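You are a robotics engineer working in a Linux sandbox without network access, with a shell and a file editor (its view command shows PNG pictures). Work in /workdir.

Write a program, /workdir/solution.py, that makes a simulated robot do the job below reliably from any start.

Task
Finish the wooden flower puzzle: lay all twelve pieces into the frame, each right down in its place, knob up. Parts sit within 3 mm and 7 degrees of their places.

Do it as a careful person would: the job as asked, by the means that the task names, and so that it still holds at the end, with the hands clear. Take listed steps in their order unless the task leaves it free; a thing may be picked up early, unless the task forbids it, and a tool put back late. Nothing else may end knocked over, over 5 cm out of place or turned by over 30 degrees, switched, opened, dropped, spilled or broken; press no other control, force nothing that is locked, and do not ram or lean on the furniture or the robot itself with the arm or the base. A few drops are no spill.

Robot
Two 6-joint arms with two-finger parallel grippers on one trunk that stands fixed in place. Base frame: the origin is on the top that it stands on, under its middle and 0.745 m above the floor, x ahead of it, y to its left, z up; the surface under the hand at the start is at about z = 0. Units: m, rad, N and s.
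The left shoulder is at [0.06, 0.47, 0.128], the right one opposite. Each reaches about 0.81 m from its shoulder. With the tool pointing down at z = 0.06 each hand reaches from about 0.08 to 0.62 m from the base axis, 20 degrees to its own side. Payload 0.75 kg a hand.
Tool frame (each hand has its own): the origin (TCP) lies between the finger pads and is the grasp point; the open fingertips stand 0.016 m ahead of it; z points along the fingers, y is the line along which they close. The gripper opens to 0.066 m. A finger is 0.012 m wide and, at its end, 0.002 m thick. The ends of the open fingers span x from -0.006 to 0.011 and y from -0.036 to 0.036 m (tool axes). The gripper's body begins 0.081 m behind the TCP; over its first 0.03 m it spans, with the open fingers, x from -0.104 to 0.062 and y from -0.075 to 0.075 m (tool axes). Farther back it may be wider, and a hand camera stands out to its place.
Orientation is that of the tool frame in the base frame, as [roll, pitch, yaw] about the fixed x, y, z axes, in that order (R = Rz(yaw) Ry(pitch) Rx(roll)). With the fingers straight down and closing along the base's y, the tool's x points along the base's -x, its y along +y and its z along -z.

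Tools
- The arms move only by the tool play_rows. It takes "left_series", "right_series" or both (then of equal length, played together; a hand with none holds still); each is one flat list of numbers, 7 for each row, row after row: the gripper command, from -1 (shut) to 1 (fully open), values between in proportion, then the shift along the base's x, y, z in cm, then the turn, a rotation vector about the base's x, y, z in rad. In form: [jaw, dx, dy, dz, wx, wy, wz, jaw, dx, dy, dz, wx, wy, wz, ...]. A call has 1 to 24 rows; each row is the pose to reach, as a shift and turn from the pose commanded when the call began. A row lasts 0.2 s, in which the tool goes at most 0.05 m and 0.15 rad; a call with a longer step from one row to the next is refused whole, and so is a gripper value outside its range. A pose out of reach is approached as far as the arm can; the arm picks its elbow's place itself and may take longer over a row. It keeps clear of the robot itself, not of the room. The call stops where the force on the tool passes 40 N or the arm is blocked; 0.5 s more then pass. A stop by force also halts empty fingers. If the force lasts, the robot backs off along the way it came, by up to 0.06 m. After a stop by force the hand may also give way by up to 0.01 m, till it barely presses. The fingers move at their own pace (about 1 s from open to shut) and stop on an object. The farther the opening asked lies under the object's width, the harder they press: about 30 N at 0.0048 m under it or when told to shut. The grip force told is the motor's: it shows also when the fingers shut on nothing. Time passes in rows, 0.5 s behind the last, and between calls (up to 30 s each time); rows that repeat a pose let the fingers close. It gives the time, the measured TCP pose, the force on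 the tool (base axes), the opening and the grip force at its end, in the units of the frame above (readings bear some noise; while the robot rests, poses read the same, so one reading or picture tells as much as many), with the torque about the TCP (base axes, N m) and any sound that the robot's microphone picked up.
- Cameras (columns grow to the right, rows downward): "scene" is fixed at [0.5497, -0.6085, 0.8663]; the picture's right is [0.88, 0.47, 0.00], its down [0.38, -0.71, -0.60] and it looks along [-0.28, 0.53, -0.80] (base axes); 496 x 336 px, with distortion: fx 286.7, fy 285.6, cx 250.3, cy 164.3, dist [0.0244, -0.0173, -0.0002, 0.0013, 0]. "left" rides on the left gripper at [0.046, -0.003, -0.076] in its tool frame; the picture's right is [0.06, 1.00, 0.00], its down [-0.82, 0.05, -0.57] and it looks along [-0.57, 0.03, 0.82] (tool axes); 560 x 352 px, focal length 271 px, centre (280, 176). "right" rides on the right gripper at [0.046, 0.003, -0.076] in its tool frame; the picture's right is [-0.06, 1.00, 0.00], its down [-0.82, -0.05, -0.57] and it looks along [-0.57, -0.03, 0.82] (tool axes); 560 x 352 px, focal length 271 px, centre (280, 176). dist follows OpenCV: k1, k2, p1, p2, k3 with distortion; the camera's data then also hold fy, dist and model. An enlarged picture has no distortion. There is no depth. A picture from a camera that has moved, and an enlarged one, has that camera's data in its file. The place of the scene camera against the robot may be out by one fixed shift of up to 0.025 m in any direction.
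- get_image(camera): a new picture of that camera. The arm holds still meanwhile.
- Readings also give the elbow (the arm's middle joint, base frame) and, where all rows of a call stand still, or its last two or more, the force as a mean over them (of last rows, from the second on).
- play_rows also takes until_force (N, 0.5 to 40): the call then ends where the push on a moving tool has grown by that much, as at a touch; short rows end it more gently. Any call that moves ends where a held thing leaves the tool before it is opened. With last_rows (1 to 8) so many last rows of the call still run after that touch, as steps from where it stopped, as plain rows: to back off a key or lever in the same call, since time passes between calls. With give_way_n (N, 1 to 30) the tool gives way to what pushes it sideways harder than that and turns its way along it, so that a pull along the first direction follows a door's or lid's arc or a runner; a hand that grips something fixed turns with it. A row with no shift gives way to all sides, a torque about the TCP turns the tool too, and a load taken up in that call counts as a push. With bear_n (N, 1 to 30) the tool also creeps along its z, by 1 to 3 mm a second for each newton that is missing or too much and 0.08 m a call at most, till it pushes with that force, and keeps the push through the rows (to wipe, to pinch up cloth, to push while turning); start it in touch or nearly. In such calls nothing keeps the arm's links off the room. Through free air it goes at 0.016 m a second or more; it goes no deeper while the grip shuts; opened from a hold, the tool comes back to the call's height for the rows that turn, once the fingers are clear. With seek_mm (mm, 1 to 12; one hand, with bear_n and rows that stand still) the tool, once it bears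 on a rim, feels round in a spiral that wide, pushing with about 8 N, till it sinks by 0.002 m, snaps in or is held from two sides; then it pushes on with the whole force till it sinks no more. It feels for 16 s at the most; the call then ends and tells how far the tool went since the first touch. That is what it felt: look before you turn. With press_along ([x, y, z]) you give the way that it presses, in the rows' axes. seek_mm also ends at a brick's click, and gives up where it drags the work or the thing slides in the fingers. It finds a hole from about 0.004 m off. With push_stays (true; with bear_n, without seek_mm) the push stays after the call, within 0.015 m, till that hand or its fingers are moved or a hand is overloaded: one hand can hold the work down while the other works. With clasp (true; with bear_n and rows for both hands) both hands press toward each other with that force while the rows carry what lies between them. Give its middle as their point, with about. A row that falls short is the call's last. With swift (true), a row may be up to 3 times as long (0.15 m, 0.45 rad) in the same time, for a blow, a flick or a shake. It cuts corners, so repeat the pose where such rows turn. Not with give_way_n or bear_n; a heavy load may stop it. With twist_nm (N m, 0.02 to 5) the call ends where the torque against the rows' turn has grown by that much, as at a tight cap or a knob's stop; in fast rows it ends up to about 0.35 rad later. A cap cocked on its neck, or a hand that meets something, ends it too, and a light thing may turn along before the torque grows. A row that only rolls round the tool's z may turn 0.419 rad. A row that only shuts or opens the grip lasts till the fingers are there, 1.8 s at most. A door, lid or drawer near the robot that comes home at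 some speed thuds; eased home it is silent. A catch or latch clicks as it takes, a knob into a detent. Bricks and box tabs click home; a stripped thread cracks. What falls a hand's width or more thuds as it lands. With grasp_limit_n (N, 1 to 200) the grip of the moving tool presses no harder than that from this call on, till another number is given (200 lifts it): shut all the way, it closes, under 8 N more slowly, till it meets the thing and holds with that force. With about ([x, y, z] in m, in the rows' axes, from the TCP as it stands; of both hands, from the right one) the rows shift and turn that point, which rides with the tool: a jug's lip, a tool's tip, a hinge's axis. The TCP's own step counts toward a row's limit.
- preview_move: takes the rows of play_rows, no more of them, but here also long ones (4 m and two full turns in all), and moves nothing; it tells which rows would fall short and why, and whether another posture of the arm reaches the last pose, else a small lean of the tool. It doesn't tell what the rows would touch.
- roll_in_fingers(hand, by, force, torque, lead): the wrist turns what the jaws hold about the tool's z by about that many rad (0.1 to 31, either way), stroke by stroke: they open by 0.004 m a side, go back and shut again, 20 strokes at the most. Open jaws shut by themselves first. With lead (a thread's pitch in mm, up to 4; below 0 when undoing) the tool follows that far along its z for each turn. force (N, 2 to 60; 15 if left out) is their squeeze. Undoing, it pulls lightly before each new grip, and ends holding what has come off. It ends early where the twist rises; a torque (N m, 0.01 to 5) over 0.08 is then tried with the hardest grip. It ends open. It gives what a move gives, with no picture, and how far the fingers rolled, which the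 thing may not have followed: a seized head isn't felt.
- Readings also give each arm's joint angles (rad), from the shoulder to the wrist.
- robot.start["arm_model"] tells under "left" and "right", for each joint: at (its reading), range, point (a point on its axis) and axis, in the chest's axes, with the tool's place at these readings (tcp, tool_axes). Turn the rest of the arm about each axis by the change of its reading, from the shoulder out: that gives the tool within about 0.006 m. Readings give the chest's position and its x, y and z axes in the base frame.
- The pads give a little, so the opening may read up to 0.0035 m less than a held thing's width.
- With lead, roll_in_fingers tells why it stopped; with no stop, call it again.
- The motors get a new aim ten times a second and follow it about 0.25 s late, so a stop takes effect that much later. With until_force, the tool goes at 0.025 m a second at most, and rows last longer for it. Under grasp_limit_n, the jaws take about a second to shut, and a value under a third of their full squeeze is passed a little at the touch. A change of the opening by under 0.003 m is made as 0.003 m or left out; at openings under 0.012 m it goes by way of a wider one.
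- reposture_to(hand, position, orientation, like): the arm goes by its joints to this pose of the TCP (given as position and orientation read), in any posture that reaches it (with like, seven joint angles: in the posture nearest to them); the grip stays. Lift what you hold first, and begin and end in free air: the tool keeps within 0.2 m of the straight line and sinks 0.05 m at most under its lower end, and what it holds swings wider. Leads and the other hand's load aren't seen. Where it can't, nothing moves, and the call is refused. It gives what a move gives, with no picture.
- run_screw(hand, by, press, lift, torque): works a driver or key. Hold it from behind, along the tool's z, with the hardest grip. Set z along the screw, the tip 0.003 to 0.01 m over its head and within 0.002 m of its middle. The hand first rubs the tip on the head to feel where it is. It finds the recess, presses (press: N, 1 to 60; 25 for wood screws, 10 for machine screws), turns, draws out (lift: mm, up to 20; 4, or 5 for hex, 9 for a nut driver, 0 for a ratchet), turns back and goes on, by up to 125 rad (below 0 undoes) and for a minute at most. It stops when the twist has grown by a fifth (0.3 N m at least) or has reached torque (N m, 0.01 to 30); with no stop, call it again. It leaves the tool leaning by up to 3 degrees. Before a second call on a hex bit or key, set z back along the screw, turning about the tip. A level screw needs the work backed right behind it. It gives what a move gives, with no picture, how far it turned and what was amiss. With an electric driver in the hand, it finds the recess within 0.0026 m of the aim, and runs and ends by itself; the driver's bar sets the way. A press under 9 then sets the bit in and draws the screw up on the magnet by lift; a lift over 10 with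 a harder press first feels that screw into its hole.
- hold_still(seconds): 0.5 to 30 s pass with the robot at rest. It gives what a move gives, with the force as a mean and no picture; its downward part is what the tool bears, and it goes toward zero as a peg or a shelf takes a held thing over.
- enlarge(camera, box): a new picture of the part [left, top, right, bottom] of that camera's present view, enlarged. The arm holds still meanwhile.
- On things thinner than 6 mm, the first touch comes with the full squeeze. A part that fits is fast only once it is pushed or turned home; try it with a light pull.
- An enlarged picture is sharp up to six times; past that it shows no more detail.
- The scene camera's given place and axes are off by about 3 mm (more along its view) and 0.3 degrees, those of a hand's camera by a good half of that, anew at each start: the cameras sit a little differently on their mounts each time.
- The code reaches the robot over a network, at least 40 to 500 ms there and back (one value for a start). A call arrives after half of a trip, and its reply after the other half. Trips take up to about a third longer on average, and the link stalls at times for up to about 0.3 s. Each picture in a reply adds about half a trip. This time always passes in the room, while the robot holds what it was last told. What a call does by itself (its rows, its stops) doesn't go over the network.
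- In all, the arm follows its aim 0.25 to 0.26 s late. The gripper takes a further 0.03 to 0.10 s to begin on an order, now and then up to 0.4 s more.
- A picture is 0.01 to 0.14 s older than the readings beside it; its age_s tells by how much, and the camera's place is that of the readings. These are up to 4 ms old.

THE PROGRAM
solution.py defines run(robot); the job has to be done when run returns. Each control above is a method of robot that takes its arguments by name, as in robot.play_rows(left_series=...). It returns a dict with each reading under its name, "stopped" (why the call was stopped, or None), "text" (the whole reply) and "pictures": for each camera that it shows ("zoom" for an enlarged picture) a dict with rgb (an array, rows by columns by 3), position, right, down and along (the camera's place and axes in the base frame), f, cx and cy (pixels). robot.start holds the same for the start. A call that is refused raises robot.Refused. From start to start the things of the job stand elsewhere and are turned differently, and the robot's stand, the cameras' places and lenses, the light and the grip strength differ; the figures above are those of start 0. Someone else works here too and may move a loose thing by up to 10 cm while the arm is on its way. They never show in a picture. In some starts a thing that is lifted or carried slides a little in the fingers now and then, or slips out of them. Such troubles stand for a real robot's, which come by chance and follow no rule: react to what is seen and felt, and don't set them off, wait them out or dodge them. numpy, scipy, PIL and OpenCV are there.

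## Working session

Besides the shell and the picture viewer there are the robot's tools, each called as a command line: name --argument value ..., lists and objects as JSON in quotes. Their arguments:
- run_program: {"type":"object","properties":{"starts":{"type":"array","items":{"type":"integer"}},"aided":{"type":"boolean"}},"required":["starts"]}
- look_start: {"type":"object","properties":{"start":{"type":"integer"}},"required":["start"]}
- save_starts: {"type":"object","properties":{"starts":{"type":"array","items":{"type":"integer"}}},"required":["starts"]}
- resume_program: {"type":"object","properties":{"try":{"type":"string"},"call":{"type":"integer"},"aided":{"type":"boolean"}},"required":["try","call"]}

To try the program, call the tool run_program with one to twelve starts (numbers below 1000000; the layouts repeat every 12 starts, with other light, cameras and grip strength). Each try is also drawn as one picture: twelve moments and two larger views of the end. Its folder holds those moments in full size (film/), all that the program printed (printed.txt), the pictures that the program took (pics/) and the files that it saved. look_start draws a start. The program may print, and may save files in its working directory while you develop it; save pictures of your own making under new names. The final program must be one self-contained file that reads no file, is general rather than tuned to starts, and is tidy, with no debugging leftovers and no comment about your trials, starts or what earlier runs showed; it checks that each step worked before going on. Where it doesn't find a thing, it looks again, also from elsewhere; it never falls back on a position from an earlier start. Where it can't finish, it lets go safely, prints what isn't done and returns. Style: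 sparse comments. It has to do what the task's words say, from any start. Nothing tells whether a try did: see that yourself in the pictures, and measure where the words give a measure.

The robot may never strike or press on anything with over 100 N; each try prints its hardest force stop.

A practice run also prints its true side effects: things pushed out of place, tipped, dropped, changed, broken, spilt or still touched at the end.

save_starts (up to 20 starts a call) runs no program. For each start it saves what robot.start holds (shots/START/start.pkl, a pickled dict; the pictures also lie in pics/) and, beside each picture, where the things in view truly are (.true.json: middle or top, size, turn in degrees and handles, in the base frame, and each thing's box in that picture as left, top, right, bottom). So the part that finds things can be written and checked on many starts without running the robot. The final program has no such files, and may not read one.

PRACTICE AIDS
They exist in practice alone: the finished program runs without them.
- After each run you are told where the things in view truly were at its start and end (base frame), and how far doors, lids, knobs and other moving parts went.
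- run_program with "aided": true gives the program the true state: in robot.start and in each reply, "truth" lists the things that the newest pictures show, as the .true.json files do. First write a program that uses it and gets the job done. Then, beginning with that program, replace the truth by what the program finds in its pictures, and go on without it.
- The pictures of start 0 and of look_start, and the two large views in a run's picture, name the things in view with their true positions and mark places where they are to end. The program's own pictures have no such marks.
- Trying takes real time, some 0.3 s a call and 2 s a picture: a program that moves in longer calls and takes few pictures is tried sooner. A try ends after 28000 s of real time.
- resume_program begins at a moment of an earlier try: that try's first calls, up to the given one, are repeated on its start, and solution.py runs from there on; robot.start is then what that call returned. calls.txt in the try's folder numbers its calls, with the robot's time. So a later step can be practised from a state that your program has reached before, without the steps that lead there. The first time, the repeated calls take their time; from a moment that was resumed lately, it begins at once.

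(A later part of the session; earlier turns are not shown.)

```bash
cd /workdir; cat src/c_vision.py src/d_pieces.py
```

```text
# ---------------------------------------------------------------- fitting edge models to pictures


class Edges:
    """Edge samples. Going along its normal, each has a colour step at `first` and another at `second`.
    The second step of a wall shows only when the wall faces the camera."""

    FIELDS = ('first', 'second', 'normal', 'tangent', 'before', 'between', 'after', 'wall', 'weight')

    def __init__(self, first, second, normal, before, between, after, wall=False, weight=1.0, tangent=None):
        count = len(first)
        self.first, self.second = first, second
        self.normal = normal if normal.shape[1] == 3 else lift(normal)
        self.tangent = np.cross((0, 0, 1), self.normal) if tangent is None else np.broadcast_to(tangent, (count, 3))
        self.before, self.between, self.after = (np.broadcast_to(c, (count, 3)) for c in (before, between, after))
        self.wall, self.weight = np.broadcast_to(wall, count), np.broadcast_to(weight, count)

    @staticmethod
    def join(parts):
        return Edges(**{name: np.concatenate([getattr(p, name) for p in parts]) for name in Edges.FIELDS})

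    def only(self, keep):
        return Edges(**{name: getattr(self, name)[keep] for name in Edges.FIELDS})

    def moved(self, T):
        out = self.only(slice(None))
        out.first, out.second = apply(T, self.first), apply(T, self.second)
        out.normal, out.tangent = self.normal @ T[:3, :3].T, self.tangent @ T[:3, :3].T
        return out


def stroke(points, normals, width, ground, ink):
    return Edges(lift(points - width / 2 * normals), lift(points + width / 2 * normals), normals, ground, ink, ground)


def frame_edges():
    points, normals = walk(FRAME_OUTLINE, 5)
    parts = [Edges(lift(points), lift(points, -FRAME_HEIGHT), normals, print_colour(points), WALL, TABLE, True, 0.0)]
    for recess in RECESSES:
        points, normals = walk(recess, 3)
        parts.append(Edges(lift(points), lift(points, -RECESS_DEPTH), -normals, print_colour(points), WALL, FLOOR, True))
    x = np.arange(-138, 139, 3.0)
    points, normals = np.c_[x, wave(x)], unit(np.c_[wave(x - 0.5) - wave(x + 0.5), np.ones(len(x))])
    clear = np.all([depth_in(recess, points) < -3 for recess in RECESSES], 0)
    parts.append(Edges(lift(points), lift(points), normals, PINK, CREAM, CREAM).only(clear))
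    for stem in STEMS:
        points, normals = walk(np.array(stem), 3, False, 2)
        parts.append(stroke(points, normals, 2.1, print_colour(points), INK))
    for x, y, a, b in CLOUDS:
        ring = polar(1.0, np.linspace(0, 360, int(1.5 * a), endpoint=False))
        points = ring * (a, b) + (x, y)
        clear = np.all([np.hypot(*((points - c[:2]) / np.add(c[2:], 1.5)).T) > 1 for c in CLOUDS if c[0] != x], 0)
        ground = print_colour(points)
        parts.append(Edges(lift(points), lift(points), unit(ring / (a, b)), CLOUD, ground, ground).only(clear))
    return Edges.join(parts)


FRAME_EDGES = frame_edges()
FINGER_BLADE = np.array([(8.3, 0, 16.6), (8.3, 2.2, 16.6), (-2.3, 0, 16.6), (-2.3, 2.2, 16.6), (19, 0, -28), (-16, 0, -60),
                         (19, 45, -28), (-16, 45, -60)], float)


class View:
    """A picture, with the camera's pose in the world and the part of it that the fingers leave free."""

    def __init__(self, picture, camera, mount, opening):
        self.rgb, self.f = picture['rgb'], picture['f']
        self.centre = np.array([picture['cx'], picture['cy']]) - 0.5
        self.camera, self.zoom = camera, picture['f'] / 271
        self.log = np.log(self.rgb.astype('f4') + 20)
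        self.blurs = {}
        self.free = np.zeros(self.rgb.shape[:2], 'u1')
        self.free[2:-2, 2:-2] = 1
        for side in (-1, 1):
            self.hide(self.free, apply(inv(mount), (FINGER_BLADE + (0, opening / 2, 0)) * (1, side, 1)), 3 * self.zoom)

    def pixels(self, points):
        return self.f * points[..., :2] / np.maximum(points[..., 2:], 3) + self.centre

    def hide(self, mask, points, margin):
        hull = cv2.convexHull(np.clip(self.pixels(points), -2e4, 2e4).round().astype('i4'))
        cv2.fillConvexPoly(mask, hull, 0)
        cv2.polylines(mask, [hull], True, 0, int(2 * margin + 1))

    def blurred(self, sigma):
        if sigma not in self.blurs:
            self.blurs[sigma] = cv2.GaussianBlur(self.log, (0, 0), sigma)
        return self.blurs[sigma]

    def on_plane(self, pixels, z):
        rays = lift((np.atleast_2d(pixels) - self.centre) / self.f, 1.0) @ self.camera[:3, :3].T
        return self.camera[:3, 3] + rays * (z - self.camera[2, 3]) / np.minimum(rays[:, 2:], -0.05)

    def sees(self, points):
        points = apply(inv(self.camera), points)
        return (points[:, 2] > 20) & (sample(self.free, self.pixels(points)[None], True)[0] > 0)


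def sample(image, pixels, nearest=False):
    pixels = np.ascontiguousarray(pixels, 'f4')
    return cv2.remap(image, pixels, None, cv2.INTER_NEAREST if nearest else cv2.INTER_LINEAR, borderMode=cv2.BORDER_REPLICATE)


def responses(view, edges, T, reach, sigma, free):
    """How well the picture shows each visible edge sample at each offset along its normal. T is in camera axes."""
    X = apply(T, edges.first)
    at = view.pixels(X)
    seen = np.flatnonzero((X[:, 2] > 20) & (sample(free, at[None], True)[0] > 0))
    if len(seen) < 6:
        return None
    X, at, R = X[seen], at[seen], T[:3, :3].T
    along = unit(view.pixels(X + 0.1 * edges.tangent[seen] @ R) - at)
    across = outward(along)
    across *= np.sign(((view.pixels(X + 0.1 * edges.normal[seen] @ R) - at) * across).sum(1, keepdims=True))
    gap = ((view.pixels(apply(T, edges.second[seen])) - at) * across).sum(1)
    hidden = (edges.wall[seen] & (gap <= 0))[:, None]
    gap = np.maximum(gap, 0)
    step1 = np.where(hidden, edges.after[seen], edges.between[seen]) - edges.before[seen]
    step2 = np.where(hidden, 0, edges.after[seen] - edges.between[seen]) * edges.weight[seen, None]
    spacing = 0.6 * sigma
    count = int(np.ceil(reach / spacing)) + 2
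    offsets = np.arange(-count, count + 1) * spacing
    image, aside = view.blurred(sigma), 1.2 * sigma * along[:, None]
    response = 0
    for step, shift in ((step1, 0 * gap), (step2, gap)):
        where = at[:, None] + (offsets + shift[:, None])[..., None] * across[:, None]
        profile = np.einsum('ndc,nc->nd', sample(image, where - aside) + sample(image, where + aside), step)
        response = response + 1.2 * (profile[:, 2:] - profile[:, :-2])
    overlap = np.exp(-0.35 * (gap / sigma) ** 2)
    size = np.sqrt(np.maximum((step1 ** 2 + step2 ** 2 + 2 * overlap[:, None] * step1 * step2).sum(1), 0.02))
    offsets = offsets[1:-1]
    response *= sample(free, at[:, None] + offsets[:, None] * across[:, None], True)
    return seen, X, across, offsets, response / (size * (0.5 * size + 0.05))[:, None]


def nearest_peaks(offsets, response, reach):
    inner = response[:, 1:-1]
    quality = np.tanh(inner) * ((inner > response[:, :-2]) & (inner >= response[:, 2:]))
    best = np.argmax(quality / (1 + (offsets[1:-1] / reach) ** 2), 1)
    rows = np.arange(len(best))
    a, b, c = (response[rows, best + k] for k in range(3))
    between = np.clip(0.5 * (a - c) / np.minimum(a - 2 * b + c, -1e-9), -1, 1)
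    return offsets[best + 1] + (offsets[1] - offsets[0]) * between, np.clip(quality[rows, best], 0, 1)


class Fit:
    """A pose in the world, the share of the visible edges that agree with it, and how well it is determined."""

    def __init__(self, T, score=0.0, count=0, information=None):
        self.T, self.score, self.count, self.information = T, score, count, information


def fit(view, edges, guess, stages, spread, free=None, prior=None):
    """Moves a model onto the picture's edges. Stages are (reach, blur) in pixels; spread is how far the pose may
    lie from the prior, in the model's own axes. `edges` may depend on the camera's place in those axes."""
    free = view.free if free is None else free
    T, prior = inv(view.camera) @ guess, inv(view.camera) @ (guess if prior is None else prior)
    stiffness = np.diag(1 / np.square(spread)) if np.ndim(spread) == 1 else spread
    for reach, sigma in stages:
        model = edges(inv(T)[:3, 3]) if callable(edges) else edges
        found = responses(view, model, T, reach, sigma, free)
        if found is None:
            return Fit(guess)
        seen, X, across, offsets, response = found
        offset, quality = nearest_peaks(offsets, response, reach)
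        pull = np.c_[across, -(across * X[:, :2]).sum(1) / X[:, 2]] * view.f / X[:, 2:] @ T[:3, :3]
        J = np.c_[pull, np.cross(model.first[seen], pull)]
        home, x = stiffness @ twist(inv(T) @ prior), np.zeros(6)
        for tolerance in np.geomspace(0.7 * reach, max(0.4, 0.12 * reach), 6):
            weight = (quality / (1 + ((offset - J @ x) / tolerance) ** 2) / (0.5 * sigma)) ** 2
            information = J.T @ (J * weight[:, None])
            x = np.linalg.solve(information + stiffness, J.T @ (weight * offset) + home)
        T = T @ pose(x[:3], x[3:])
    agree = quality * np.exp(-((offset - J @ x) / sigma) ** 2)
    return Fit(view.camera @ T, agree.mean(), len(agree), information)


def slide(view, edges, guesses, reach, sigma, free=None):
    """Shifts each guess across the picture to where most of its edges fit; returns (score, pose), best first."""
    steps = np.arange(-reach, reach + 1e-6, 0.7 * sigma)
    shifts = np.stack(np.meshgrid(steps, steps), -1).reshape(-1, 2)
    out = []
    for guess in guesses:
        T = inv(view.camera) @ guess
        model = edges(inv(T)[:3, 3]) if callable(edges) else edges
        found = responses(view, model, T, 1.42 * reach, sigma, view.free if free is None else free)
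        if found is not None:
            seen, X, across, offsets, response = found
            index = np.rint((across @ shifts.T - offsets[0]) / (offsets[1] - offsets[0])).astype(int)
            scores = np.take_along_axis(np.clip(np.tanh(response), 0, 1), index, 1).sum(0) / (len(seen) + 10)
            middle = X.mean(0)
            target = middle + np.r_[shifts[scores.argmax()] * middle[2] / view.f, 0]
            out.append((scores.max(), view.camera @ pose(turn=np.cross(unit(middle), unit(target))) @ T))
    return sorted(out, key=lambda item: -item[0])


# ---------------------------------------------------------------- finding the frame

LOOSE = [50, 50, 50, 0.3, 0.3, 0.3]
FINE = [(5, 1.0), (3, 0.8), (2, 0.8)]


def refit_frame(view, guess, reach=36, turn=0.14, edges=FRAME_EDGES, free=None):
    about = [view.camera @ pose(turn=(0, 0, a)) @ inv(view.camera) @ guess for a in np.arange(-turn, turn + 1e-6, 0.035)]
    fits = [fit(view, edges, T, [(16, 2.5), (12, 2.0), (8, 1.5)] + FINE, LOOSE, free)
            for _, T in slide(view, edges, about, reach, 2.5, free)[:3]]
    return max(fits, key=lambda f: f.score, default=Fit(guess))


def find_frame(view, edges=FRAME_EDGES):
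    """Searches the whole picture for the frame by its pink band."""
    cell, half = 4.0, 45
    x, y = np.meshgrid(np.arange(-100, 800, cell), np.arange(-500, 500, cell))
    ground = np.c_[x.ravel(), y.ravel(), np.full(x.size, FRAME_HEIGHT)]
    pixels = view.pixels(apply(inv(view.camera), ground)).reshape(*x.shape, 2)
    r, g, b = cv2.split(sample(view.blurred(1.0), pixels))
    pink = np.where((r + b - 2 * g > 0.13) & (b - g > 0.03), 1.0, -1.0).astype('f4') * sample(view.free, pixels, True)
    local = np.stack(np.meshgrid(*[np.arange(-half, half + 1) * cell] * 2), -1).reshape(-1, 2)
    inside = depth_in(FRAME_OUTLINE, local)
    band = (inside > 0) & (local[:, 1] < wave(local[:, 0])) & np.all([depth_in(p, local) < 0 for p in RECESSES], 0)
    template = np.where(band, 1.0, np.where(inside > -12, -0.1, 0)).reshape(2 * half + 1, -1).astype('f4')
    found = []
    for degrees in range(0, 360, 6):
        turned = cv2.warpAffine(template, cv2.getRotationMatrix2D((half, half), -degrees, 1), template.shape)
        scores = cv2.filter2D(pink + 0.6 * np.abs(pink), -1, turned, borderType=cv2.BORDER_CONSTANT)
        k = scores.argmax()
        found.append((scores.max(), flat(*ground[k, :2], np.radians(degrees), FRAME_HEIGHT)))
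    found.sort(key=lambda item: -item[0])
    guesses = []
    for score, T in found:
        if score > max(60, 0.7 * found[0][0]) and all(abs(wrap(yaw_of(T) - yaw_of(G))) > 0.3 for G in guesses):
            guesses.append(T)
    return max((refit_frame(view, T, 24 * view.zoom, edges=edges) for T in guesses[:4]), key=lambda f: f.score, default=Fit(None))


# ---------------------------------------------------------------- finding the pieces


def face_edges(kind):
    paint = PAINT[kind.paint]
    points, normals = walk(kind.line, 1.5 + kind.radius / 60, margin=0.6)
    half = LINE_WIDTH / 2 * normals
    parts = [Edges(lift(points - half), lift(points + half), normals, paint, LINE, AROUND)]
    parts += [stroke(*walk(mark, 3, False), LINE_WIDTH, paint, LINE) for mark in kind.marks]
    for dot in kind.dots:
        normals = unit(np.array([dot, outward(dot)]))
        parts.append(stroke(np.array([dot, dot]), normals, 2.2, paint, LINE))
    return Edges.join(parts)


def behind_knob(points, eye, margin=0.7):
    """Which points the knob hides from the eye, in the piece's axes."""
    rays = eye - points
    top = np.clip((KNOB_HEIGHT - points[:, 2]) / np.maximum(rays[:, 2], 1), 0, 1)
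    s = np.clip(-(points[:, :2] * rays[:, :2]).sum(1) / np.maximum((rays[:, :2] ** 2).sum(1), 1e-9), 0, top)
    return np.linalg.norm(points[:, :2] + s[:, None] * rays[:, :2], axis=1) < KNOB_RADIUS + margin


def knob_edges(kind, eye):
    """The silhouette of the knob's head against the paint."""
    away, round_top = np.degrees(np.arctan2(-eye[1], -eye[0])), np.linspace(-90, 90, 13)
    far, near = polar(1.0, away + round_top), polar(1.0, away + np.linspace(105, 255, 6))
    steep = np.arctan2(np.hypot(*eye[:2]), eye[2]) * np.cos(np.radians(round_top))[:, None]
    top = np.c_[far * (KNOB_RADIUS - KNOB_ROUNDING * (1 - np.cos(steep))), KNOB_HEIGHT - KNOB_ROUNDING * (1 - np.sin(steep))]
    rim = np.r_[top, lift(near * KNOB_RADIUS, KNOB_NECK)]
    sides = np.array([(*far[k] * KNOB_RADIUS, z) for k in (0, -1) for z in (10, 13, 16)])
    paint = PAINT[kind.paint]
    return Edges.join([Edges(rim, rim, np.r_[far, near], KNOB, paint, paint),
                       Edges(sides, sides, unit(sides[:, :2]), KNOB, paint, paint, tangent=(0, 0, 1))])


def piece_edges(kind, knob=True):
    face = face_edges(kind)

    def seen_from(eye):
        visible = face.only(~behind_knob(face.first, eye))
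        return Edges.join([visible, knob_edges(kind, eye)]) if knob else visible
    return seen_from


TINT = {'green': np.array([-1.0, 1.3, -0.3]), 'yellow': np.array([0.2, 0.6, -0.8]), 'orange': np.array([1.0, -0.3, -0.7]),
        'brown': np.array([1.0, -1.0, -0.3])}
EDGES = {kind: piece_edges(kind) for kind in KINDS}
FACES = {kind: piece_edges(kind, False) for kind in KINDS}


def narrowing(reach):
    """Stages of a fit that starts this many pixels off."""
    return [(r, max(0.8, round(r / 5, 1))) for r in (reach, 0.7 * reach, 0.5 * reach, 0.35 * reach) if r > 3] + [(3, 0.8), (2, 0.8)]


def scan(view, kind, point, reach):
    """Level poses near a point at which the kind's printed lines fit the picture, best first."""
    reach, half = int(reach), int(reach + kind.radius + 3)
    x, y = np.meshgrid(*[np.arange(-half, half + 1.0)] * 2)
    X = apply(inv(view.camera), point + np.stack([x, y, 0 * x], -1))
    where = view.pixels(X)
    patch = sample(view.blurred(max(0.3, round(0.6 * view.f / X[half, half, 2], 1))), where)
    free = cv2.erode(sample(view.free, where, True), np.ones((3, 3), 'u1'))
    light, tint = patch[..., :2].mean(2), cv2.GaussianBlur(patch @ TINT[kind.paint].astype('f4'), (0, 0), 1.0)
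    xx, xy, yy = (cv2.Sobel(light, -1, *order) / 4 for order in ((2, 0), (1, 1), (0, 2)))
    dx, dy = (cv2.Sobel(tint, -1, *order) / 8 for order in ((1, 0), (0, 1)))
    c, s = polar(1.0, np.arange(16) * 22.5).T[..., None, None].astype('f4')
    ridge = np.tanh(np.maximum(c * c * xx + 2 * c * s * xy + s * s * yy, 0) / 0.15)
    border = np.tanh(np.maximum(-c * dx - s * dy, 0) / 0.06)
    windows = sliding_window_view(np.r_[0.5 * (ridge + border), ridge] * free, (2 * reach + 1,) * 2, (1, 2))
    parts = [walk(kind.line, kind.radius / 12)] + [walk(mark, kind.radius / 12, False) for mark in kind.marks]
    points, normals = (np.concatenate(p) for p in zip(*parts))
    layer, facing = 16 * (np.arange(len(points)) >= len(parts[0][0])), np.arctan2(normals[:, 1], normals[:, 0])
    found = []
    for yaw in np.arange(0, 2 * np.pi / kind.symmetry, 1.8 / kind.radius):
        u, v = np.rint(put(flat(0, 0, yaw), points)).astype(int).T + half - reach
        scores = windows[layer + np.rint((facing + yaw) * 8 / np.pi).astype(int) % 16, v, u].mean(0)
        row, column = np.unravel_index(scores.argmax(), scores.shape)
        found.append((scores.max(), flat(point[0] + column - reach, point[1] + row - reach, yaw, point[2])))
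    return sorted(found, key=lambda item: -item[0])


def fit_piece(view, kind, guess, reach=3.0, spread=(6, 6, 4, 0.2, 0.2, 0.2)):
    """Fits the face, then the knob too, from several tilts. The reach is in mm."""
    scale = view.f / apply(inv(view.camera), guess[:3, 3])[2]
    face = fit(view, FACES[kind], guess, narrowing(reach * scale), spread)
    best = fit(view, EDGES[kind], face.T, narrowing(2 * scale), spread, prior=guess)
    for tip in polar(0.28, np.arange(0, 360, 60)):
        if best.score < 0.55 and best.score > 0.2:
            start = levelled(face.T, face.T[2, 3]) @ pose(turn=(*tip, 0))
            best = max(best, fit(view, EDGES[kind], start, narrowing(reach * scale), spread), key=lambda f: f.score)
    return best


def search_piece(view, kind, point, reach=14.0, tries=3):
    """The best fit of a kind at any turn, with its knob near a point."""
    found, starts = scan(view, kind, point, reach), []
    for score, T in found:
        apart = all(abs(wrap(yaw_of(T) - yaw_of(S), 2 * np.pi / kind.symmetry)) * kind.radius > 7 for S in starts)
        if apart and score > max(0.12, 0.8 * found[0][0]) and len(starts) < tries:
            starts.append(T)
    return max((fit_piece(view, kind, T) for T in starts), key=lambda f: f.score, default=Fit(None))


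def paint_spots(view):
    """Where patches of the pieces' paints, of about their size, lie on the table."""
    r, g, b = cv2.split(view.blurred(1.0))
    around = cv2.medianBlur(np.ascontiguousarray(view.rgb[..., 1]), 41)
    masks = {'green': (g - r > 0.07) & (g - b > 0.15),
             'yellow': (g - b - 1.2 * (r - g) > 0.32) & (g - r < 0.05),
             'orange': (r - g > 0.15) & (r - b > 0.62) & (g - b < 3.2 * (r - g)),
             'brown': (r - g > 0.19) & (g - b > 0.1) & (r - b < 0.85) & (g < np.log(around + 20.0) - 0.12)}
    for paint, mask in masks.items():
        mask = cv2.morphologyEx(mask * view.free, cv2.MORPH_OPEN, np.ones((3, 3), 'u1'))
        mask = cv2.morphologyEx(mask, cv2.MORPH_CLOSE, np.ones((7, 7), 'u1'))
        for contour in cv2.findContours(mask, cv2.RETR_EXTERNAL, cv2.CHAIN_APPROX_NONE)[0]:
            ground = view.on_plane(contour[:, 0], BOARD_HEIGHT + THICKNESS)
            shape = cv2.moments(ground[:, :2].astype('f4'))
            if 200 < shape['m00'] < 4500:
                yield paint, np.array([shape['m10'] / shape['m00'], shape['m01'] / shape['m00'], ground[0, 2]])
```

```bash
cd /workdir; cat src/e_arm.py src/f_scene.py
```

```text
# ---------------------------------------------------------------- the arms

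JOINTS = [0, 1, 3, 4, 5, 6]
FRICTION = np.array([4, 13, 9, 3, 4.5, 3.5]) * 1e-3
OPEN = 66.0
DOWN = pose(turn=(0, np.pi, 0))


def hand_pose(point, yaw, lean=0.0):
    """The tool pointing down at a point; its camera looks along yaw, and a lean tips the fingers that way too."""
    return pose(point, (0, 0, yaw)) @ pose(turn=(0, -lean, 0)) @ DOWN


def camera_pose(picture):
    T = np.eye(4)
    T[:3, :3] = Rotation.from_matrix(np.array([picture[k] for k in ('right', 'down', 'along')]).T).as_matrix()
    T[:3, 3] = 1000 * np.array(picture['position'])
    return T


def angle_about(axis, u, v):
    return np.arctan2(axis @ np.cross(u, v), u @ v - (u @ axis) * (v @ axis))


class Arm:
    """Poses are true ones: the joints stand `offset` from their readings, and the readings trail the command by
    `sag` plus friction."""

    def __init__(self, robot, side):
        self.robot, self.side = robot, side
        self.sign = 1 if side == 'left' else -1
        model = robot.start['arm_model'][side]
        chest = pose(1000 * np.array(robot.start['chest position']))
        self.at, self.limits = np.array(model['at'])[JOINTS], np.array(model['range'])[JOINTS]
        self.points = apply(chest, 1000 * np.array(model['point'])[JOINTS])
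        self.axes = unit(np.array(model['axis'])[JOINTS])
        self.home = chest @ pose(1000 * np.array(model['tcp']), Rotation.from_matrix(np.array(model['tool_axes']).T).as_rotvec())
        self.offset, self.sag = np.zeros(6), np.zeros(6)
        self.read(robot.start)
        self.command, self.jaw = self.q.copy(), OPEN
        self.first_picture = robot.start['pictures'][side]
        self.read_mount = inv(self.fk(self.q)) @ camera_pose(self.first_picture)
        self.mount, self.sightings = self.read_mount, []

    def fk(self, q, jacobian=False):
        T, axes, points = np.eye(4), [], []
        for axis, point, angle in zip(self.axes, self.points, q - self.at):
            axes.append(T[:3, :3] @ axis)
            points.append(T[:3, :3] @ point + T[:3, 3])
            link = pose(turn=axis * angle)
            link[:3, 3] = point - link[:3, :3] @ point
            T = T @ link
        T = T @ self.home
        return (T, np.r_[np.cross(axes, T[:3, 3] - np.array(points)).T, np.transpose(axes)]) if jacobian else T

    def polish(self, T, q, rounds=2):
        for _ in range(rounds):
            now, J = self.fk(q, True)
            q = q + np.linalg.solve(J, difference(T, now))
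        return q

    def ik(self, T):
        """Joint angles with the elbow up and the wrist bent down, or None."""
        shoulder, elbow, wrist = self.points[[1, 2, 4]]
        axes, G = self.axes, T @ inv(self.home)
        target = apply(G, wrist) - shoulder
        upper, fore = elbow - shoulder, wrist - elbow
        cosine = (target @ target - upper @ upper - fore @ fore) / (2 * np.linalg.norm(upper) * np.linalg.norm(fore))
        if abs(cosine) > 0.995:
            return None
        d = np.zeros(6)
        d[2] = np.arccos(cosine) - angle_about(axes[2], upper, fore)
        d[0] = angle_about(axes[0], wrist - shoulder, target)
        R = pose(turn=axes[0] * d[0])[:3, :3]
        bend = pose(turn=axes[2] * d[2])[:3, :3]
        d[1] = angle_about(axes[1], upper + bend @ fore, R.T @ target)
        rest = (R @ pose(turn=axes[1] * d[1])[:3, :3] @ bend).T @ G[:3, :3]
        d[3] = angle_about(axes[3], axes[5], rest @ axes[5])
        rest = pose(turn=-axes[3] * d[3])[:3, :3] @ rest
        d[4] = angle_about(axes[4], axes[5], rest @ axes[5])
        rest = pose(turn=-axes[4] * d[4])[:3, :3] @ rest
        d[5] = angle_about(axes[5], axes[4], rest @ axes[4])
        return self.polish(T, wrap(self.at + d), 1)

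    def joints_for(self, T, margin=0.03):
        """The readings at which the tool is truly at T, or None if that is out of reach."""
        q = self.ik(T)
        if q is None:
            return None
        q = q - self.offset
        q[5] = wrap(q[5])
        within = np.all((q > self.limits[:, 0] + margin) & (q < self.limits[:, 1] - margin))
        return q if within and 0.4 + margin < q[2] < 2.75 and abs(q[3]) < 1.3 and q[4] > 0.3 else None

    def read(self, reply):
        self.reply = reply
        T = pose(1000 * np.array(reply[self.side + '_position']),
                 Rotation.from_euler('xyz', reply[self.side + '_orientation']).as_rotvec())
        self.q = self.polish(T, np.array(reply[self.side + '_joint angles'])[JOINTS])
        self.opening = 1000 * reply[self.side + '_gripper_width']

    @property
    def tool(self):
        return self.fk(self.q + self.offset)

    def play(self, commands, **options):
        """Plays joint commands as rows. False if the call was cut short."""
        for first in range(0, len(commands), 20):
            rows, start = [], self.fk(self.command)
            for q in commands[first:first + 20]:
                step = difference(self.fk(q), start)
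                rows += [2 * self.jaw / OPEN - 1, *(step[:3] / 10), *step[3:]]
            reply = self.robot.play_rows(**{self.side + '_series': [float(v) for v in rows]}, **options)
            self.read(reply)
            self.command = np.array(q)
            if reply['stopped'] or 'out of reach' in reply['text']:
                self.command = self.q + self.sag
                return False
        return True

    def drive(self, path, learn=True, **options):
        """Follows a path of readings, leading each moving joint by its friction."""
        before, commands = self.q, []
        for a, b in zip([before] + path, path):
            heading = np.sign(b - a) * (np.abs(b - a) > 1e-3)
            commands.append(b + self.sag + heading * FRICTION)
        done = self.play(self.bridged(commands), **options)
        if done and learn:
            lag = self.command - self.q
            moved = np.abs(self.q - before) > 0.004
            self.sag = np.where(moved & (heading != 0), 0.3 * self.sag + 0.7 * (lag - heading * FRICTION), self.sag)
            self.sag = np.clip(self.sag, lag - 1.3 * FRICTION, lag + 1.3 * FRICTION)
        return done

    def bridged(self, commands):
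        out, last = [], self.command
        for q in commands:
            step = difference(self.fk(q), self.fk(last))
            count = int(max(np.linalg.norm(step[:3]) / 46, np.linalg.norm(step[3:]) / 0.14)) + 1
            out += [last + (q - last) * k / count for k in range(1, count + 1)]
            last = q
        return out

    def line(self, start, end, pace=35.0):
        """Readings along a straight line of the tool, which turns as the joints do."""
        A, B = self.fk(start), self.fk(end)
        turning = sum(np.linalg.norm(rotvec(self.fk(start + (end - start) * (k + 0.25)) @ inv(self.fk(start + (end - start) * k))))
                      for k in np.arange(0, 1, 0.25))
        count = int(max(np.linalg.norm(B[:3, 3] - A[:3, 3]) / pace, turning / 0.13)) + 1
        path = []
        for k in np.arange(1, count + 1) / count:
            q = start + (end - start) * k
            T = self.fk(q)
            T[:3, 3] = A[:3, 3] + (B[:3, 3] - A[:3, 3]) * k
            straight = self.polish(T, q, 3)
            path.append(straight if np.abs(straight - q).max() < 0.8 and 0.35 < straight[2] < 2.8 else q)
        return path

    def move(self, *poses, pace=35.0, **options):
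        path = [self.q]
        for T in poses:
            q = self.joints_for(T, 0.0)
            if q is None:
                return False
            path += self.line(path[-1], q, pace)
        return self.drive(path[1:] + path[-1:], **options)

    def settle(self, T, within=1.5, tries=4):
        """Corrects the pose by the readings."""
        for _ in range(tries):
            error = difference(T, self.tool)
            if np.linalg.norm(error[:3]) < within and np.linalg.norm(error[3:]) < 0.015 * within:
                return True
            q = self.joints_for(T, 0.0)
            if q is None or not self.drive(self.line(self.q, q)):
                return False
        return False

    def grip(self, opening, **options):
        self.jaw = opening
        self.play([self.command], **options)

    def look(self, box=None):
        reply = self.robot.get_image(camera=self.side) if box is None else self.robot.enlarge(camera=self.side, box=box)
        picture = reply['pictures'][self.side if box is None else 'zoom']
        self.q = self.polish(camera_pose(picture) @ inv(self.read_mount), self.q)
        return View(picture, self.tool @ self.mount, self.mount, self.opening)

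    def sight(self):
        """The camera's whole field from here, without a picture."""
        return View(self.first_picture, self.tool @ self.mount, self.mount, self.opening)


def calibrate(arms, frame):
    """Fits joint offsets, camera mounts and the frame's place to the arms' sightings of it; returns that place."""
    def misfit(x):
        where, errors = flat(*x[24:], FRAME_HEIGHT), []
        for arm, own in zip(arms, x[:24].reshape(2, 12)):
            to_tool = inv(arm.read_mount @ pose(own[6:9], own[9:]))
            errors += [difference(where @ camera @ to_tool, arm.fk(q + own[:6])) for q, camera in arm.sightings]
        return np.r_[(np.array(errors) / [0.4, 0.4, 0.4, 0.002, 0.002, 0.002]).ravel(), (x - start) / spread]

    start = np.r_[np.zeros(24), frame[:2, 3], yaw_of(frame)]
    spread = np.r_[[0.03, 0.01, 0.01, 0.06, 0.04, 0.08, 1.5, 1.5, 1.5, 0.003, 0.003, 0.003] * 2, 50, 50, 0.3]
    solved = least_squares(misfit, start, x_scale=spread, loss='soft_l1')
    for arm, own in zip(arms, solved.x[:24].reshape(2, 12)):
        arm.offset, arm.mount = own[:6], arm.read_mount @ pose(own[6:9], own[9:])
    calibrate.misfit = solved.fun[:-27].reshape(-1, 6) * [0.4, 0.4, 0.4, 2, 2, 2]
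    return flat(*solved.x[24:], FRAME_HEIGHT)


# ---------------------------------------------------------------- what lies where


class Piece:
    """A loose piece; trust says how well it was seen."""

    def __init__(self, kind, T, trust):
        self.kind, self.T, self.trust, self.failures = kind, T, trust, 0


class Slot:
    """A place in the frame; filled is the pose, in frame axes, of the piece seen seated in it."""

    def __init__(self, kind, place):
        self.kind, self.place, self.filled = kind, place, None


def knob_points(margin=0.0):
    ring = polar(KNOB_RADIUS + margin, np.arange(0, 360, 45))
    return np.r_[lift(ring), lift(ring, KNOB_HEIGHT)]


def body_points(kind, margin=0.0):
    outline = shrunk(kind.outline, -margin)
    return np.r_[lift(outline), lift(outline, -THICKNESS)]


def trust_in(found, kind):
    """A fit's score, less for a piece that shows only in part."""
    whole = len(EDGES[kind](np.array([0, 0, 300.0])).first)
    return found.score * min(1.0, 0.15 + found.count / whole)


def box_round(view, points, margin=0.0):
    """A box for enlarge that takes in these points, at most sixfold."""
    pixels = np.clip(view.pixels(apply(inv(view.camera), points)), 0, (560, 352))
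    low, high = pixels.min(0) - margin, pixels.max(0) + margin
    half = np.array([280, 176]) * np.clip(((high - low) / (560, 352)).max(), 1 / 6, 1)
    middle = np.clip((low + high) / 2, half, (560, 352) - half)
    return [int(v) for v in np.r_[middle - half, middle + half].round()]


class Scene:
    def __init__(self):
        self.frame, self.loose = None, []
        self.slots = [Slot(kind, place) for kind in KINDS for place in kind.places]

    def filled(self):
        return [slot for slot in self.slots if slot.filled is not None]

    def edges(self):
        """The frame's edges that still show, and the lines on the pieces in it."""
        keep = np.ones(len(FRAME_EDGES.first), bool)
        for slot in self.filled():
            keep &= depth_in(put(slot.filled, slot.kind.outline), FRAME_EDGES.first) < -2.5
        return Edges.join([FRAME_EDGES.only(keep)] + [face_edges(s.kind).moved(s.filled) for s in self.filled()])

    def free(self, view, others=()):
        """The picture without the knobs in the frame and without the other pieces, given as (kind, pose)."""
        free, to_camera = view.free.copy(), inv(view.camera)
        for slot in self.filled():
            view.hide(free, apply(to_camera @ self.frame @ slot.filled, knob_points(1)), 0)
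        for kind, T in list(others) + [(p.kind, p.T) for p in self.loose if p.T[2, 3] > FRAME_HEIGHT]:
            for points in (body_points(kind, 1), knob_points(1)):
                view.hide(free, apply(to_camera @ T, points), 0)
        return free

    def track(self, view, reach=3.0, others=(), spread=(1, 1, 1, 0.004, 0.004, 0.006), guess=None):
        """Fits the frame near where it is expected. The reach is in mm."""
        scale = view.f / (view.camera[2, 3] - FRAME_HEIGHT)
        guess = self.frame if guess is None else guess
        return fit(view, self.edges(), guess, narrowing(reach * scale), spread, self.free(view, others))

    def over_frame(self, point):
        return depth_in(FRAME_OUTLINE, apply(inv(self.frame), [point]))[0] > 0

    def note(self, kind, found):
        """Adds a sighting of a loose piece, in place of weaker ones at that spot."""
        trust = trust_in(found, kind)
        rivals = [p for p in self.loose if distance(p.T, found.T) < (40 if p.kind is kind is STALK else 22)]
        if any(distance(self.frame @ slot.filled, found.T) < 15 for slot in self.filled()):
            return
        if all(p.trust < trust for p in rivals):
            self.loose = [p for p in self.loose if p not in rivals] + [Piece(kind, found.T, trust)]

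    def spot_pieces(self, view):
        for paint, point in paint_spots(view):
            if not (-50 < point[0] < 650 and abs(point[1]) < 680 and np.linalg.norm(point - view.camera[:3, 3]) < 520):
                continue
            if self.over_frame(point):
                point = view.on_plane(view.pixels(apply(inv(view.camera), point)), FRAME_HEIGHT + 4)[0]
            if any(np.hypot(*(point - (self.frame @ s.filled)[:3, 3])[:2]) < 0.5 * s.kind.radius for s in self.filled()):
                continue
            fits = [(search_piece(view, kind, point, 0.6 * kind.radius, 2), kind) for kind in KINDS if kind.paint == paint]
            found, kind = max(fits, key=lambda item: trust_in(*item))
            if trust_in(found, kind) > 0.3:
                self.note(kind, found)

    def leads(self, kind):
        """The best sightings of a kind, as many as there are places left for it."""
        wanted = sum(slot.kind is kind and slot.filled is None for slot in self.slots)
        return sorted((p for p in self.loose if p.kind is kind), key=lambda p: -p.trust)[:wanted]


# ---------------------------------------------------------------- choosing a grasp

PAD = np.array([2.5, 0, 8.0])
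GRIP_HEIGHT, PICK_OPENING, RELEASE_OPENING, TRAVEL_HEIGHT = 13.0, 36.0, 24.0, 95.0
GRASPS = [(turn, lean) for turn in np.radians(np.arange(0, 360, 15)) for lean in (0, 0.12, -0.12, 0.24, -0.24, 0.36, -0.36)]


def grasp_pose(turn, lean):
    """The tool in the axes of the piece that it holds."""
    return hand_pose((0, 0, GRIP_HEIGHT), turn, lean) @ pose(-PAD)


def aloft(T):
    return raised(T, TRAVEL_HEIGHT - T[2, 3])


def strain(arm, T):
    """A cost for working at a tool pose that grows toward the arm's limits."""
    cost = 0.0
    for q in (arm.joints_for(T, 0.05), arm.joints_for(aloft(T), 0.05)):
        if q is None:
            return np.inf
        room = np.minimum(q - arm.limits[:, 0], arm.limits[:, 1] - q)
        cost += 4 * max(0, 0.9 - q[2]) ** 2 + 20 * (np.maximum(0.2 - room, 0) ** 2).sum()
    return cost + 2 * tilt_of(T @ DOWN) ** 2


def crowding(T, opening, obstacles):
    """How deep points (x, y, z, radius) come into the room that the fingers need."""
    if not len(obstacles):
        return 0.0
    x, y, z = apply(inv(T), obstacles[:, :3]).T
    up, radius = 18.5 - z, obstacles[:, 3]
    depth = np.minimum(9 + 0.2 * up + radius - np.abs(x - PAD[0]), opening / 2 + 5 + 0.55 * up + radius - np.abs(y))
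    return np.minimum(depth, up).max(initial=0)
```

```bash
cd /workdir; cat src/g_job.py dev/hooks.py dev/x_ins1.py
```

```text
# ---------------------------------------------------------------- the job


class Setback(Exception):
    """A step did not work out."""


class Job:
    def __init__(self, robot):
        self.arms = [Arm(robot, 'right'), Arm(robot, 'left')]
        self.scene, self.active = Scene(), None

    # ------------------------------------------------------------ getting about

    def park(self, arm):
        self.go(arm, hand_pose((280, arm.sign * 400, 220), 0))

    def use(self, arm):
        if self.active not in (None, arm):
            self.park(self.active)
        self.active = arm

    def go(self, arm, T):
        """Goes to a tool pose by way of the travelling height."""
        here = arm.tool
        near = distance(here, T) < 12 and np.linalg.norm(rotvec(T @ inv(here))) < 0.2
        way = [] if near else [aloft(S) for S in (here, T) if S[2, 3] < TRAVEL_HEIGHT - 10]
        if not arm.move(*[S for S in way if arm.joints_for(S, 0.0) is not None], T):
            raise Setback('the arm did not get there')

    def view_pose(self, arm, point, height, turn=0.0, ahead=10.0):
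        """A pose in reach from which the camera sees a point beside the fingers."""
        radial = np.arctan2(*(point[:2] - arm.points[1, :2])[::-1])
        for back in (0, 30, 60, 100, 150):
            for yaw, lean in ((radial + turn, 0), (radial, 0), (radial, 0.2), (radial, -0.2), (radial, 0.35)):
                along = np.array([np.cos(yaw), np.sin(yaw)])
                T = hand_pose((*(point[:2] + along * (ahead - back - lean * (height - point[2]))), height), yaw, lean)
                if arm.joints_for(T, 0.08) is not None:
                    return T
        raise Setback('that spot is out of reach')

    # ------------------------------------------------------------ looking round

    def search_frame(self, arm):
        """Returns a view that shows the frame, and its fit."""
        for x, y, yaw in ((350, 90, -1.57), (300, 60, -0.6), (380, 170, -1.2), (250, 80, -1.0), (330, 30, -2.0), (300, 200, -1.3)):
            T = hand_pose((x, arm.sign * y, 240), arm.sign * yaw, 0.1)
            if arm.joints_for(T) is None:
                continue
            self.go(arm, T)
            for box in (None, [130, 0, 430, 189]):
                view = arm.look(box)
                edges = self.scene.edges()
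                found = find_frame(view, edges)
                if found.score < 0.45 and self.scene.frame is not None:
                    found = refit_frame(view, self.scene.frame, 40 * view.zoom, edges=edges)
                if found.score > 0.45 and found.count > 200:
                    return view, found
        raise Setback('the frame was not found')

    def calibrate(self, arm):
        scene = self.scene
        self.use(arm)
        view, found = self.search_frame(arm)
        arm.sightings.append((arm.q, inv(found.T) @ view.camera))
        scene.frame = calibrate(self.arms, found.T if scene.frame is None else scene.frame)
        way = scene.frame[:2, 3] - arm.points[1, :2]
        spot = scene.frame[:2, 3] - unit(way) * max(20, np.linalg.norm(way) - 490)
        for turn, height, aside in ((1.3, 130, 0), (2.5, 100, 30), (0, 90, -30), (-1.3, 150, -20), (-2.5, 110, 20),
                                    (0.7, 170, 10), (-0.7, 100, 0), (-1.9, 160, 0), (1.9, 160, 0)):
            T = hand_pose((*(spot + aside * outward(unit(way))), height), np.arctan2(way[1], way[0]) - arm.sign * turn)
            if len(arm.sightings) < 6 and arm.joints_for(T) is not None:
                self.go(arm, T)
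                view = arm.look()
                found = refit_frame(view, scene.frame)
                if found.score > 0.45 and found.count > 120:
                    arm.sightings.append((arm.q, inv(found.T) @ view.camera))
                    scene.frame = calibrate(self.arms, scene.frame)

    def survey(self, arm, turn=0.0):
        self.use(arm)
        for x, y in ((220, 170), (380, 170), (460, 300), (370, 330), (330, 480), (200, 300)):
            T = hand_pose((x, arm.sign * y, 240), turn, -0.1)
            if arm.joints_for(T) is not None:
                self.go(arm, T)
                self.scene.spot_pieces(arm.look())

    def inspect(self, arm, piece):
        """Measures a piece from close by."""
        kind = piece.kind
        for turn in (0.0, 1.0, -1.0):
            self.go(arm, self.view_pose(arm, piece.T[:3, 3], TRAVEL_HEIGHT, turn))
            view = arm.look()
            found = search_piece(view, kind, piece.T[:3, 3], 25)
            if found.score > 0.3:
                found = self.close_up(arm, view, kind, found.T)
            if found.score > 0.42:
                piece.T, piece.trust = found.T, 1.0
                return
        self.scene.loose.remove(piece)
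        raise Setback('the piece is not where it was')

    def close_up(self, arm, view, kind, T):
        view = arm.look(box_round(view, apply(T, np.r_[body_points(kind, 5), knob_points()])))
        found = fit_piece(view, kind, T)
        return found if found.score > 0.5 else max(found, search_piece(view, kind, T[:3, 3], 8), key=lambda f: f.score)

    # ------------------------------------------------------------ planning

    def obstacles(self, but=None):
        scene = self.scene
        knobs = [p.T for p in scene.loose if p is not but and p.trust > 0.45] + [scene.frame @ s.filled for s in scene.filled()]
        rim = apply(scene.frame, lift(walk(FRAME_OUTLINE, 8)[0]))
        return np.array([(*apply(T, (0, 0, KNOB_HEIGHT)), KNOB_RADIUS) for T in knobs] + [(*p, 0) for p in rim])

    def costs(self, arm, T, opening, but=None):
        """The cost of each grasp of a piece that lies at T."""
        obstacles = self.obstacles(but)
        return np.array([strain(arm, T @ G) + 0.3 * crowding(T @ G, opening, obstacles) for G in (grasp_pose(*g) for g in GRASPS)])

    def slot_costs(self, arm, slot):
        costs = self.costs(arm, self.scene.frame @ slot.place, RELEASE_OPENING)
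        for k, (turn, lean) in enumerate(GRASPS):
            eye = apply(slot.place @ grasp_pose(turn, lean), (35, 0, 0))
            costs[k] += 0.006 * max(0, 45 - depth_in(FRAME_OUTLINE, [eye])[0])
            costs[k] += 0.4 * np.cos(turn) ** 2 * (slot.kind is STALK)
        return costs

    # ------------------------------------------------------------ handling

    def pick(self, arm, piece, grasp):
        """Takes a piece by its knob; returns its pose in the tool's axes."""
        kind = piece.kind
        arm.jaw = PICK_OPENING
        self.go(arm, piece.T @ pose((0, 0, 32)) @ grasp)
        for height in (32, 0):
            target = piece.T @ pose((0, 0, height)) @ grasp
            arm.move(raised(target, 3), pace=10)
            arm.settle(target, 3 if height else 1.5)
            view = arm.look(box_round(arm.sight(), apply(piece.T, np.r_[body_points(kind, 5), knob_points()])))
            found = fit_piece(view, kind, piece.T, 4.0 if height else 2.0, (3, 3, 2, 0.05, 0.05, 0.05))
            note('pick', height, round(found.score, 2), found.count, twist(inv(piece.T) @ found.T) * K, twist(inv(arm.tool) @ target) * K)
            if found.score < 0.35:
                raise Setback('the piece is not under the hand')
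            piece.T = found.T
        arm.settle(piece.T @ grasp, 2.0)
        held = inv(arm.tool) @ piece.T
        arm.grip(0)
        note('grip', round(arm.opening, 1), arm.reply[arm.side + '_grasp_force'])
        if not 8 < arm.opening < 14:
            raise Setback('the fingers missed the knob')
        self.scene.loose.remove(piece)
        arm.move(piece.T @ pose((0, 0, 15)) @ grasp, aloft(piece.T @ grasp), pace=15)
        held[1, 3] = -held[1, 2] * GRIP_HEIGHT
        return self.measure_held(arm, kind, held)

    def measure_held(self, arm, kind, held):
        T = arm.tool @ held
        points = apply(T, lift(walk(shrunk(kind.outline, -4), 3)[0]))
        sight = arm.sight()
        view = arm.look(box_round(sight, points[sight.sees(points)]))
        scale = view.f / 105
        found = fit(view, FACES[kind], arm.tool @ held, narrowing(3 * scale), (3, 3, 3, 0.06, 0.06, 0.1))
        new = inv(arm.tool) @ found.T
        note('held', round(found.score, 2), found.count, 'change', twist(new @ inv(held))[3:] * 1e3, 'knob', apply(new, (0, 0, GRIP_HEIGHT)), 'axis', new[:2, 2] * 1e3)
        if found.score < 0.3:
            raise Setback('the piece does not show in the fingers')
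        return new



import pickle, traceback
np.set_printoptions(precision=1,suppress=True,linewidth=220)
K=np.array([1,1,1,1e3,1e3,1e3])
LOG=[];NOTES=open('notes.txt','w')
def note(*a): print(f'[{len(LOG)}]',*a,file=NOTES,flush=True)
_look=Arm.look
def look(self,box=None):
    import sys
    v=_look(self,box)
    LOG.append(dict(tag=sys._getframe(1).f_code.co_name,side=self.side,rgb=v.rgb,f=v.f,cx=v.centre[0]+.5,cy=v.centre[1]+.5,camera=v.camera,mount=self.mount,opening=self.opening,q=self.q.copy(),tool=self.tool))
    return v
Arm.look=look
def insert(self,arm,slot,held):
    scene=self.scene;kind=slot.kind
    def target(h): return scene.frame@slot.place@pose((0,0,h))@inv(held)
    self.go(arm,target(40))
    held=self.measure_held(arm,kind,held)
    base=scene.frame
    for h in (40,12,10,10):
        arm.move(target(h),pace=10);arm.settle(target(h),.8)
        v=arm.look();f=scene.track(v,4 if h==40 else 2,[(kind,arm.tool@held)],(3,3,2,.006,.006,.01))
        note('frame',h,round(f.score,2),f.count,difference(f.T@slot.place,scene.frame@slot.place)*K,'err',twist(inv(f.T@slot.place)@arm.tool@held)*K)
        if f.score>.35: scene.frame=f.T
    def err(): return twist(inv(scene.frame@slot.place)@arm.tool@held)*K
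    f0=np.array(arm.reply[arm.side+'_wrist_force'])
    arm.play([arm.command]*3,bear_n=6)
    note('bear',err(),np.array(arm.reply[arm.side+'_wrist_force'])-f0,arm.reply['text'][:260].replace('\n',' '))
    if err()[2]>2:
        t=arm.reply['time']
        arm.play([arm.command]*3,bear_n=6,seek_mm=3,press_along=[0,0,-1])
        note('seek',err(),round(arm.reply['time']-t,1),np.array(arm.reply[arm.side+'_wrist_force'])-f0,arm.reply['text'][:260].replace('\n',' '))
    held2=self.measure_held(arm,kind,held)
    arm.command=arm.q+arm.sag
    arm.grip(RELEASE_OPENING)
    T=arm.tool@held2
    arm.move(raised(arm.tool,35),pace=10)
    self.go(arm,self.view_pose(arm,T[:3,3],90,0,15))
    v=arm.look();f=scene.track(v,4,[(kind,T)],(3,3,2,.006,.006,.01))
    if f.score>.35: scene.frame=f.T
    p=self.close_up(arm,v,kind,T)
    rel=inv(scene.frame)@p.T
    note('RESULT',kind.name,round(f.score,2),round(p.score,2),twist(inv(slot.place)@rel)*K)
    slot.filled=rel
    scene.frame=base
def run(robot):
    job=Job(robot);scene=job.scene
    try:
        for a in job.arms: job.park(a)
        for a in job.arms: job.calibrate(a)
        for a in job.arms[::-1]: job.survey(a)
        note([(p.kind.name,round(p.trust,2),p.T[:2,3].round()) for p in scene.loose])
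        for kind in KINDS:
            for piece in scene.leads(kind):
                arm=job.arms[int(piece.T[1,3]>scene.frame[1,3])]
                try:
                    job.use(arm);job.inspect(arm,piece)
                    c0=job.costs(arm,piece.T,PICK_OPENING,piece)
                    opts=[(c0+job.slot_costs(arm,s),s) for s in scene.slots if s.kind is kind and s.filled is None]
                    c,slot=min(opts,key=lambda o:o[0].min())
                    note('=====',kind.name,arm.side,c.min().round(2),np.degrees(GRASPS[c.argmin()]))
                    if c.min()>50: continue
                    held=job.pick(arm,piece,grasp_pose(*GRASPS[c.argmin()]))
                    insert(job,arm,slot,held)
                except Setback as e:
                    note('SETBACK',e);arm.grip(PICK_OPENING);arm.move(aloft(arm.tool))
        job.park(job.active)
    finally:
        pickle.dump((None,scene.frame,LOG),open('log.pkl','wb'))
```

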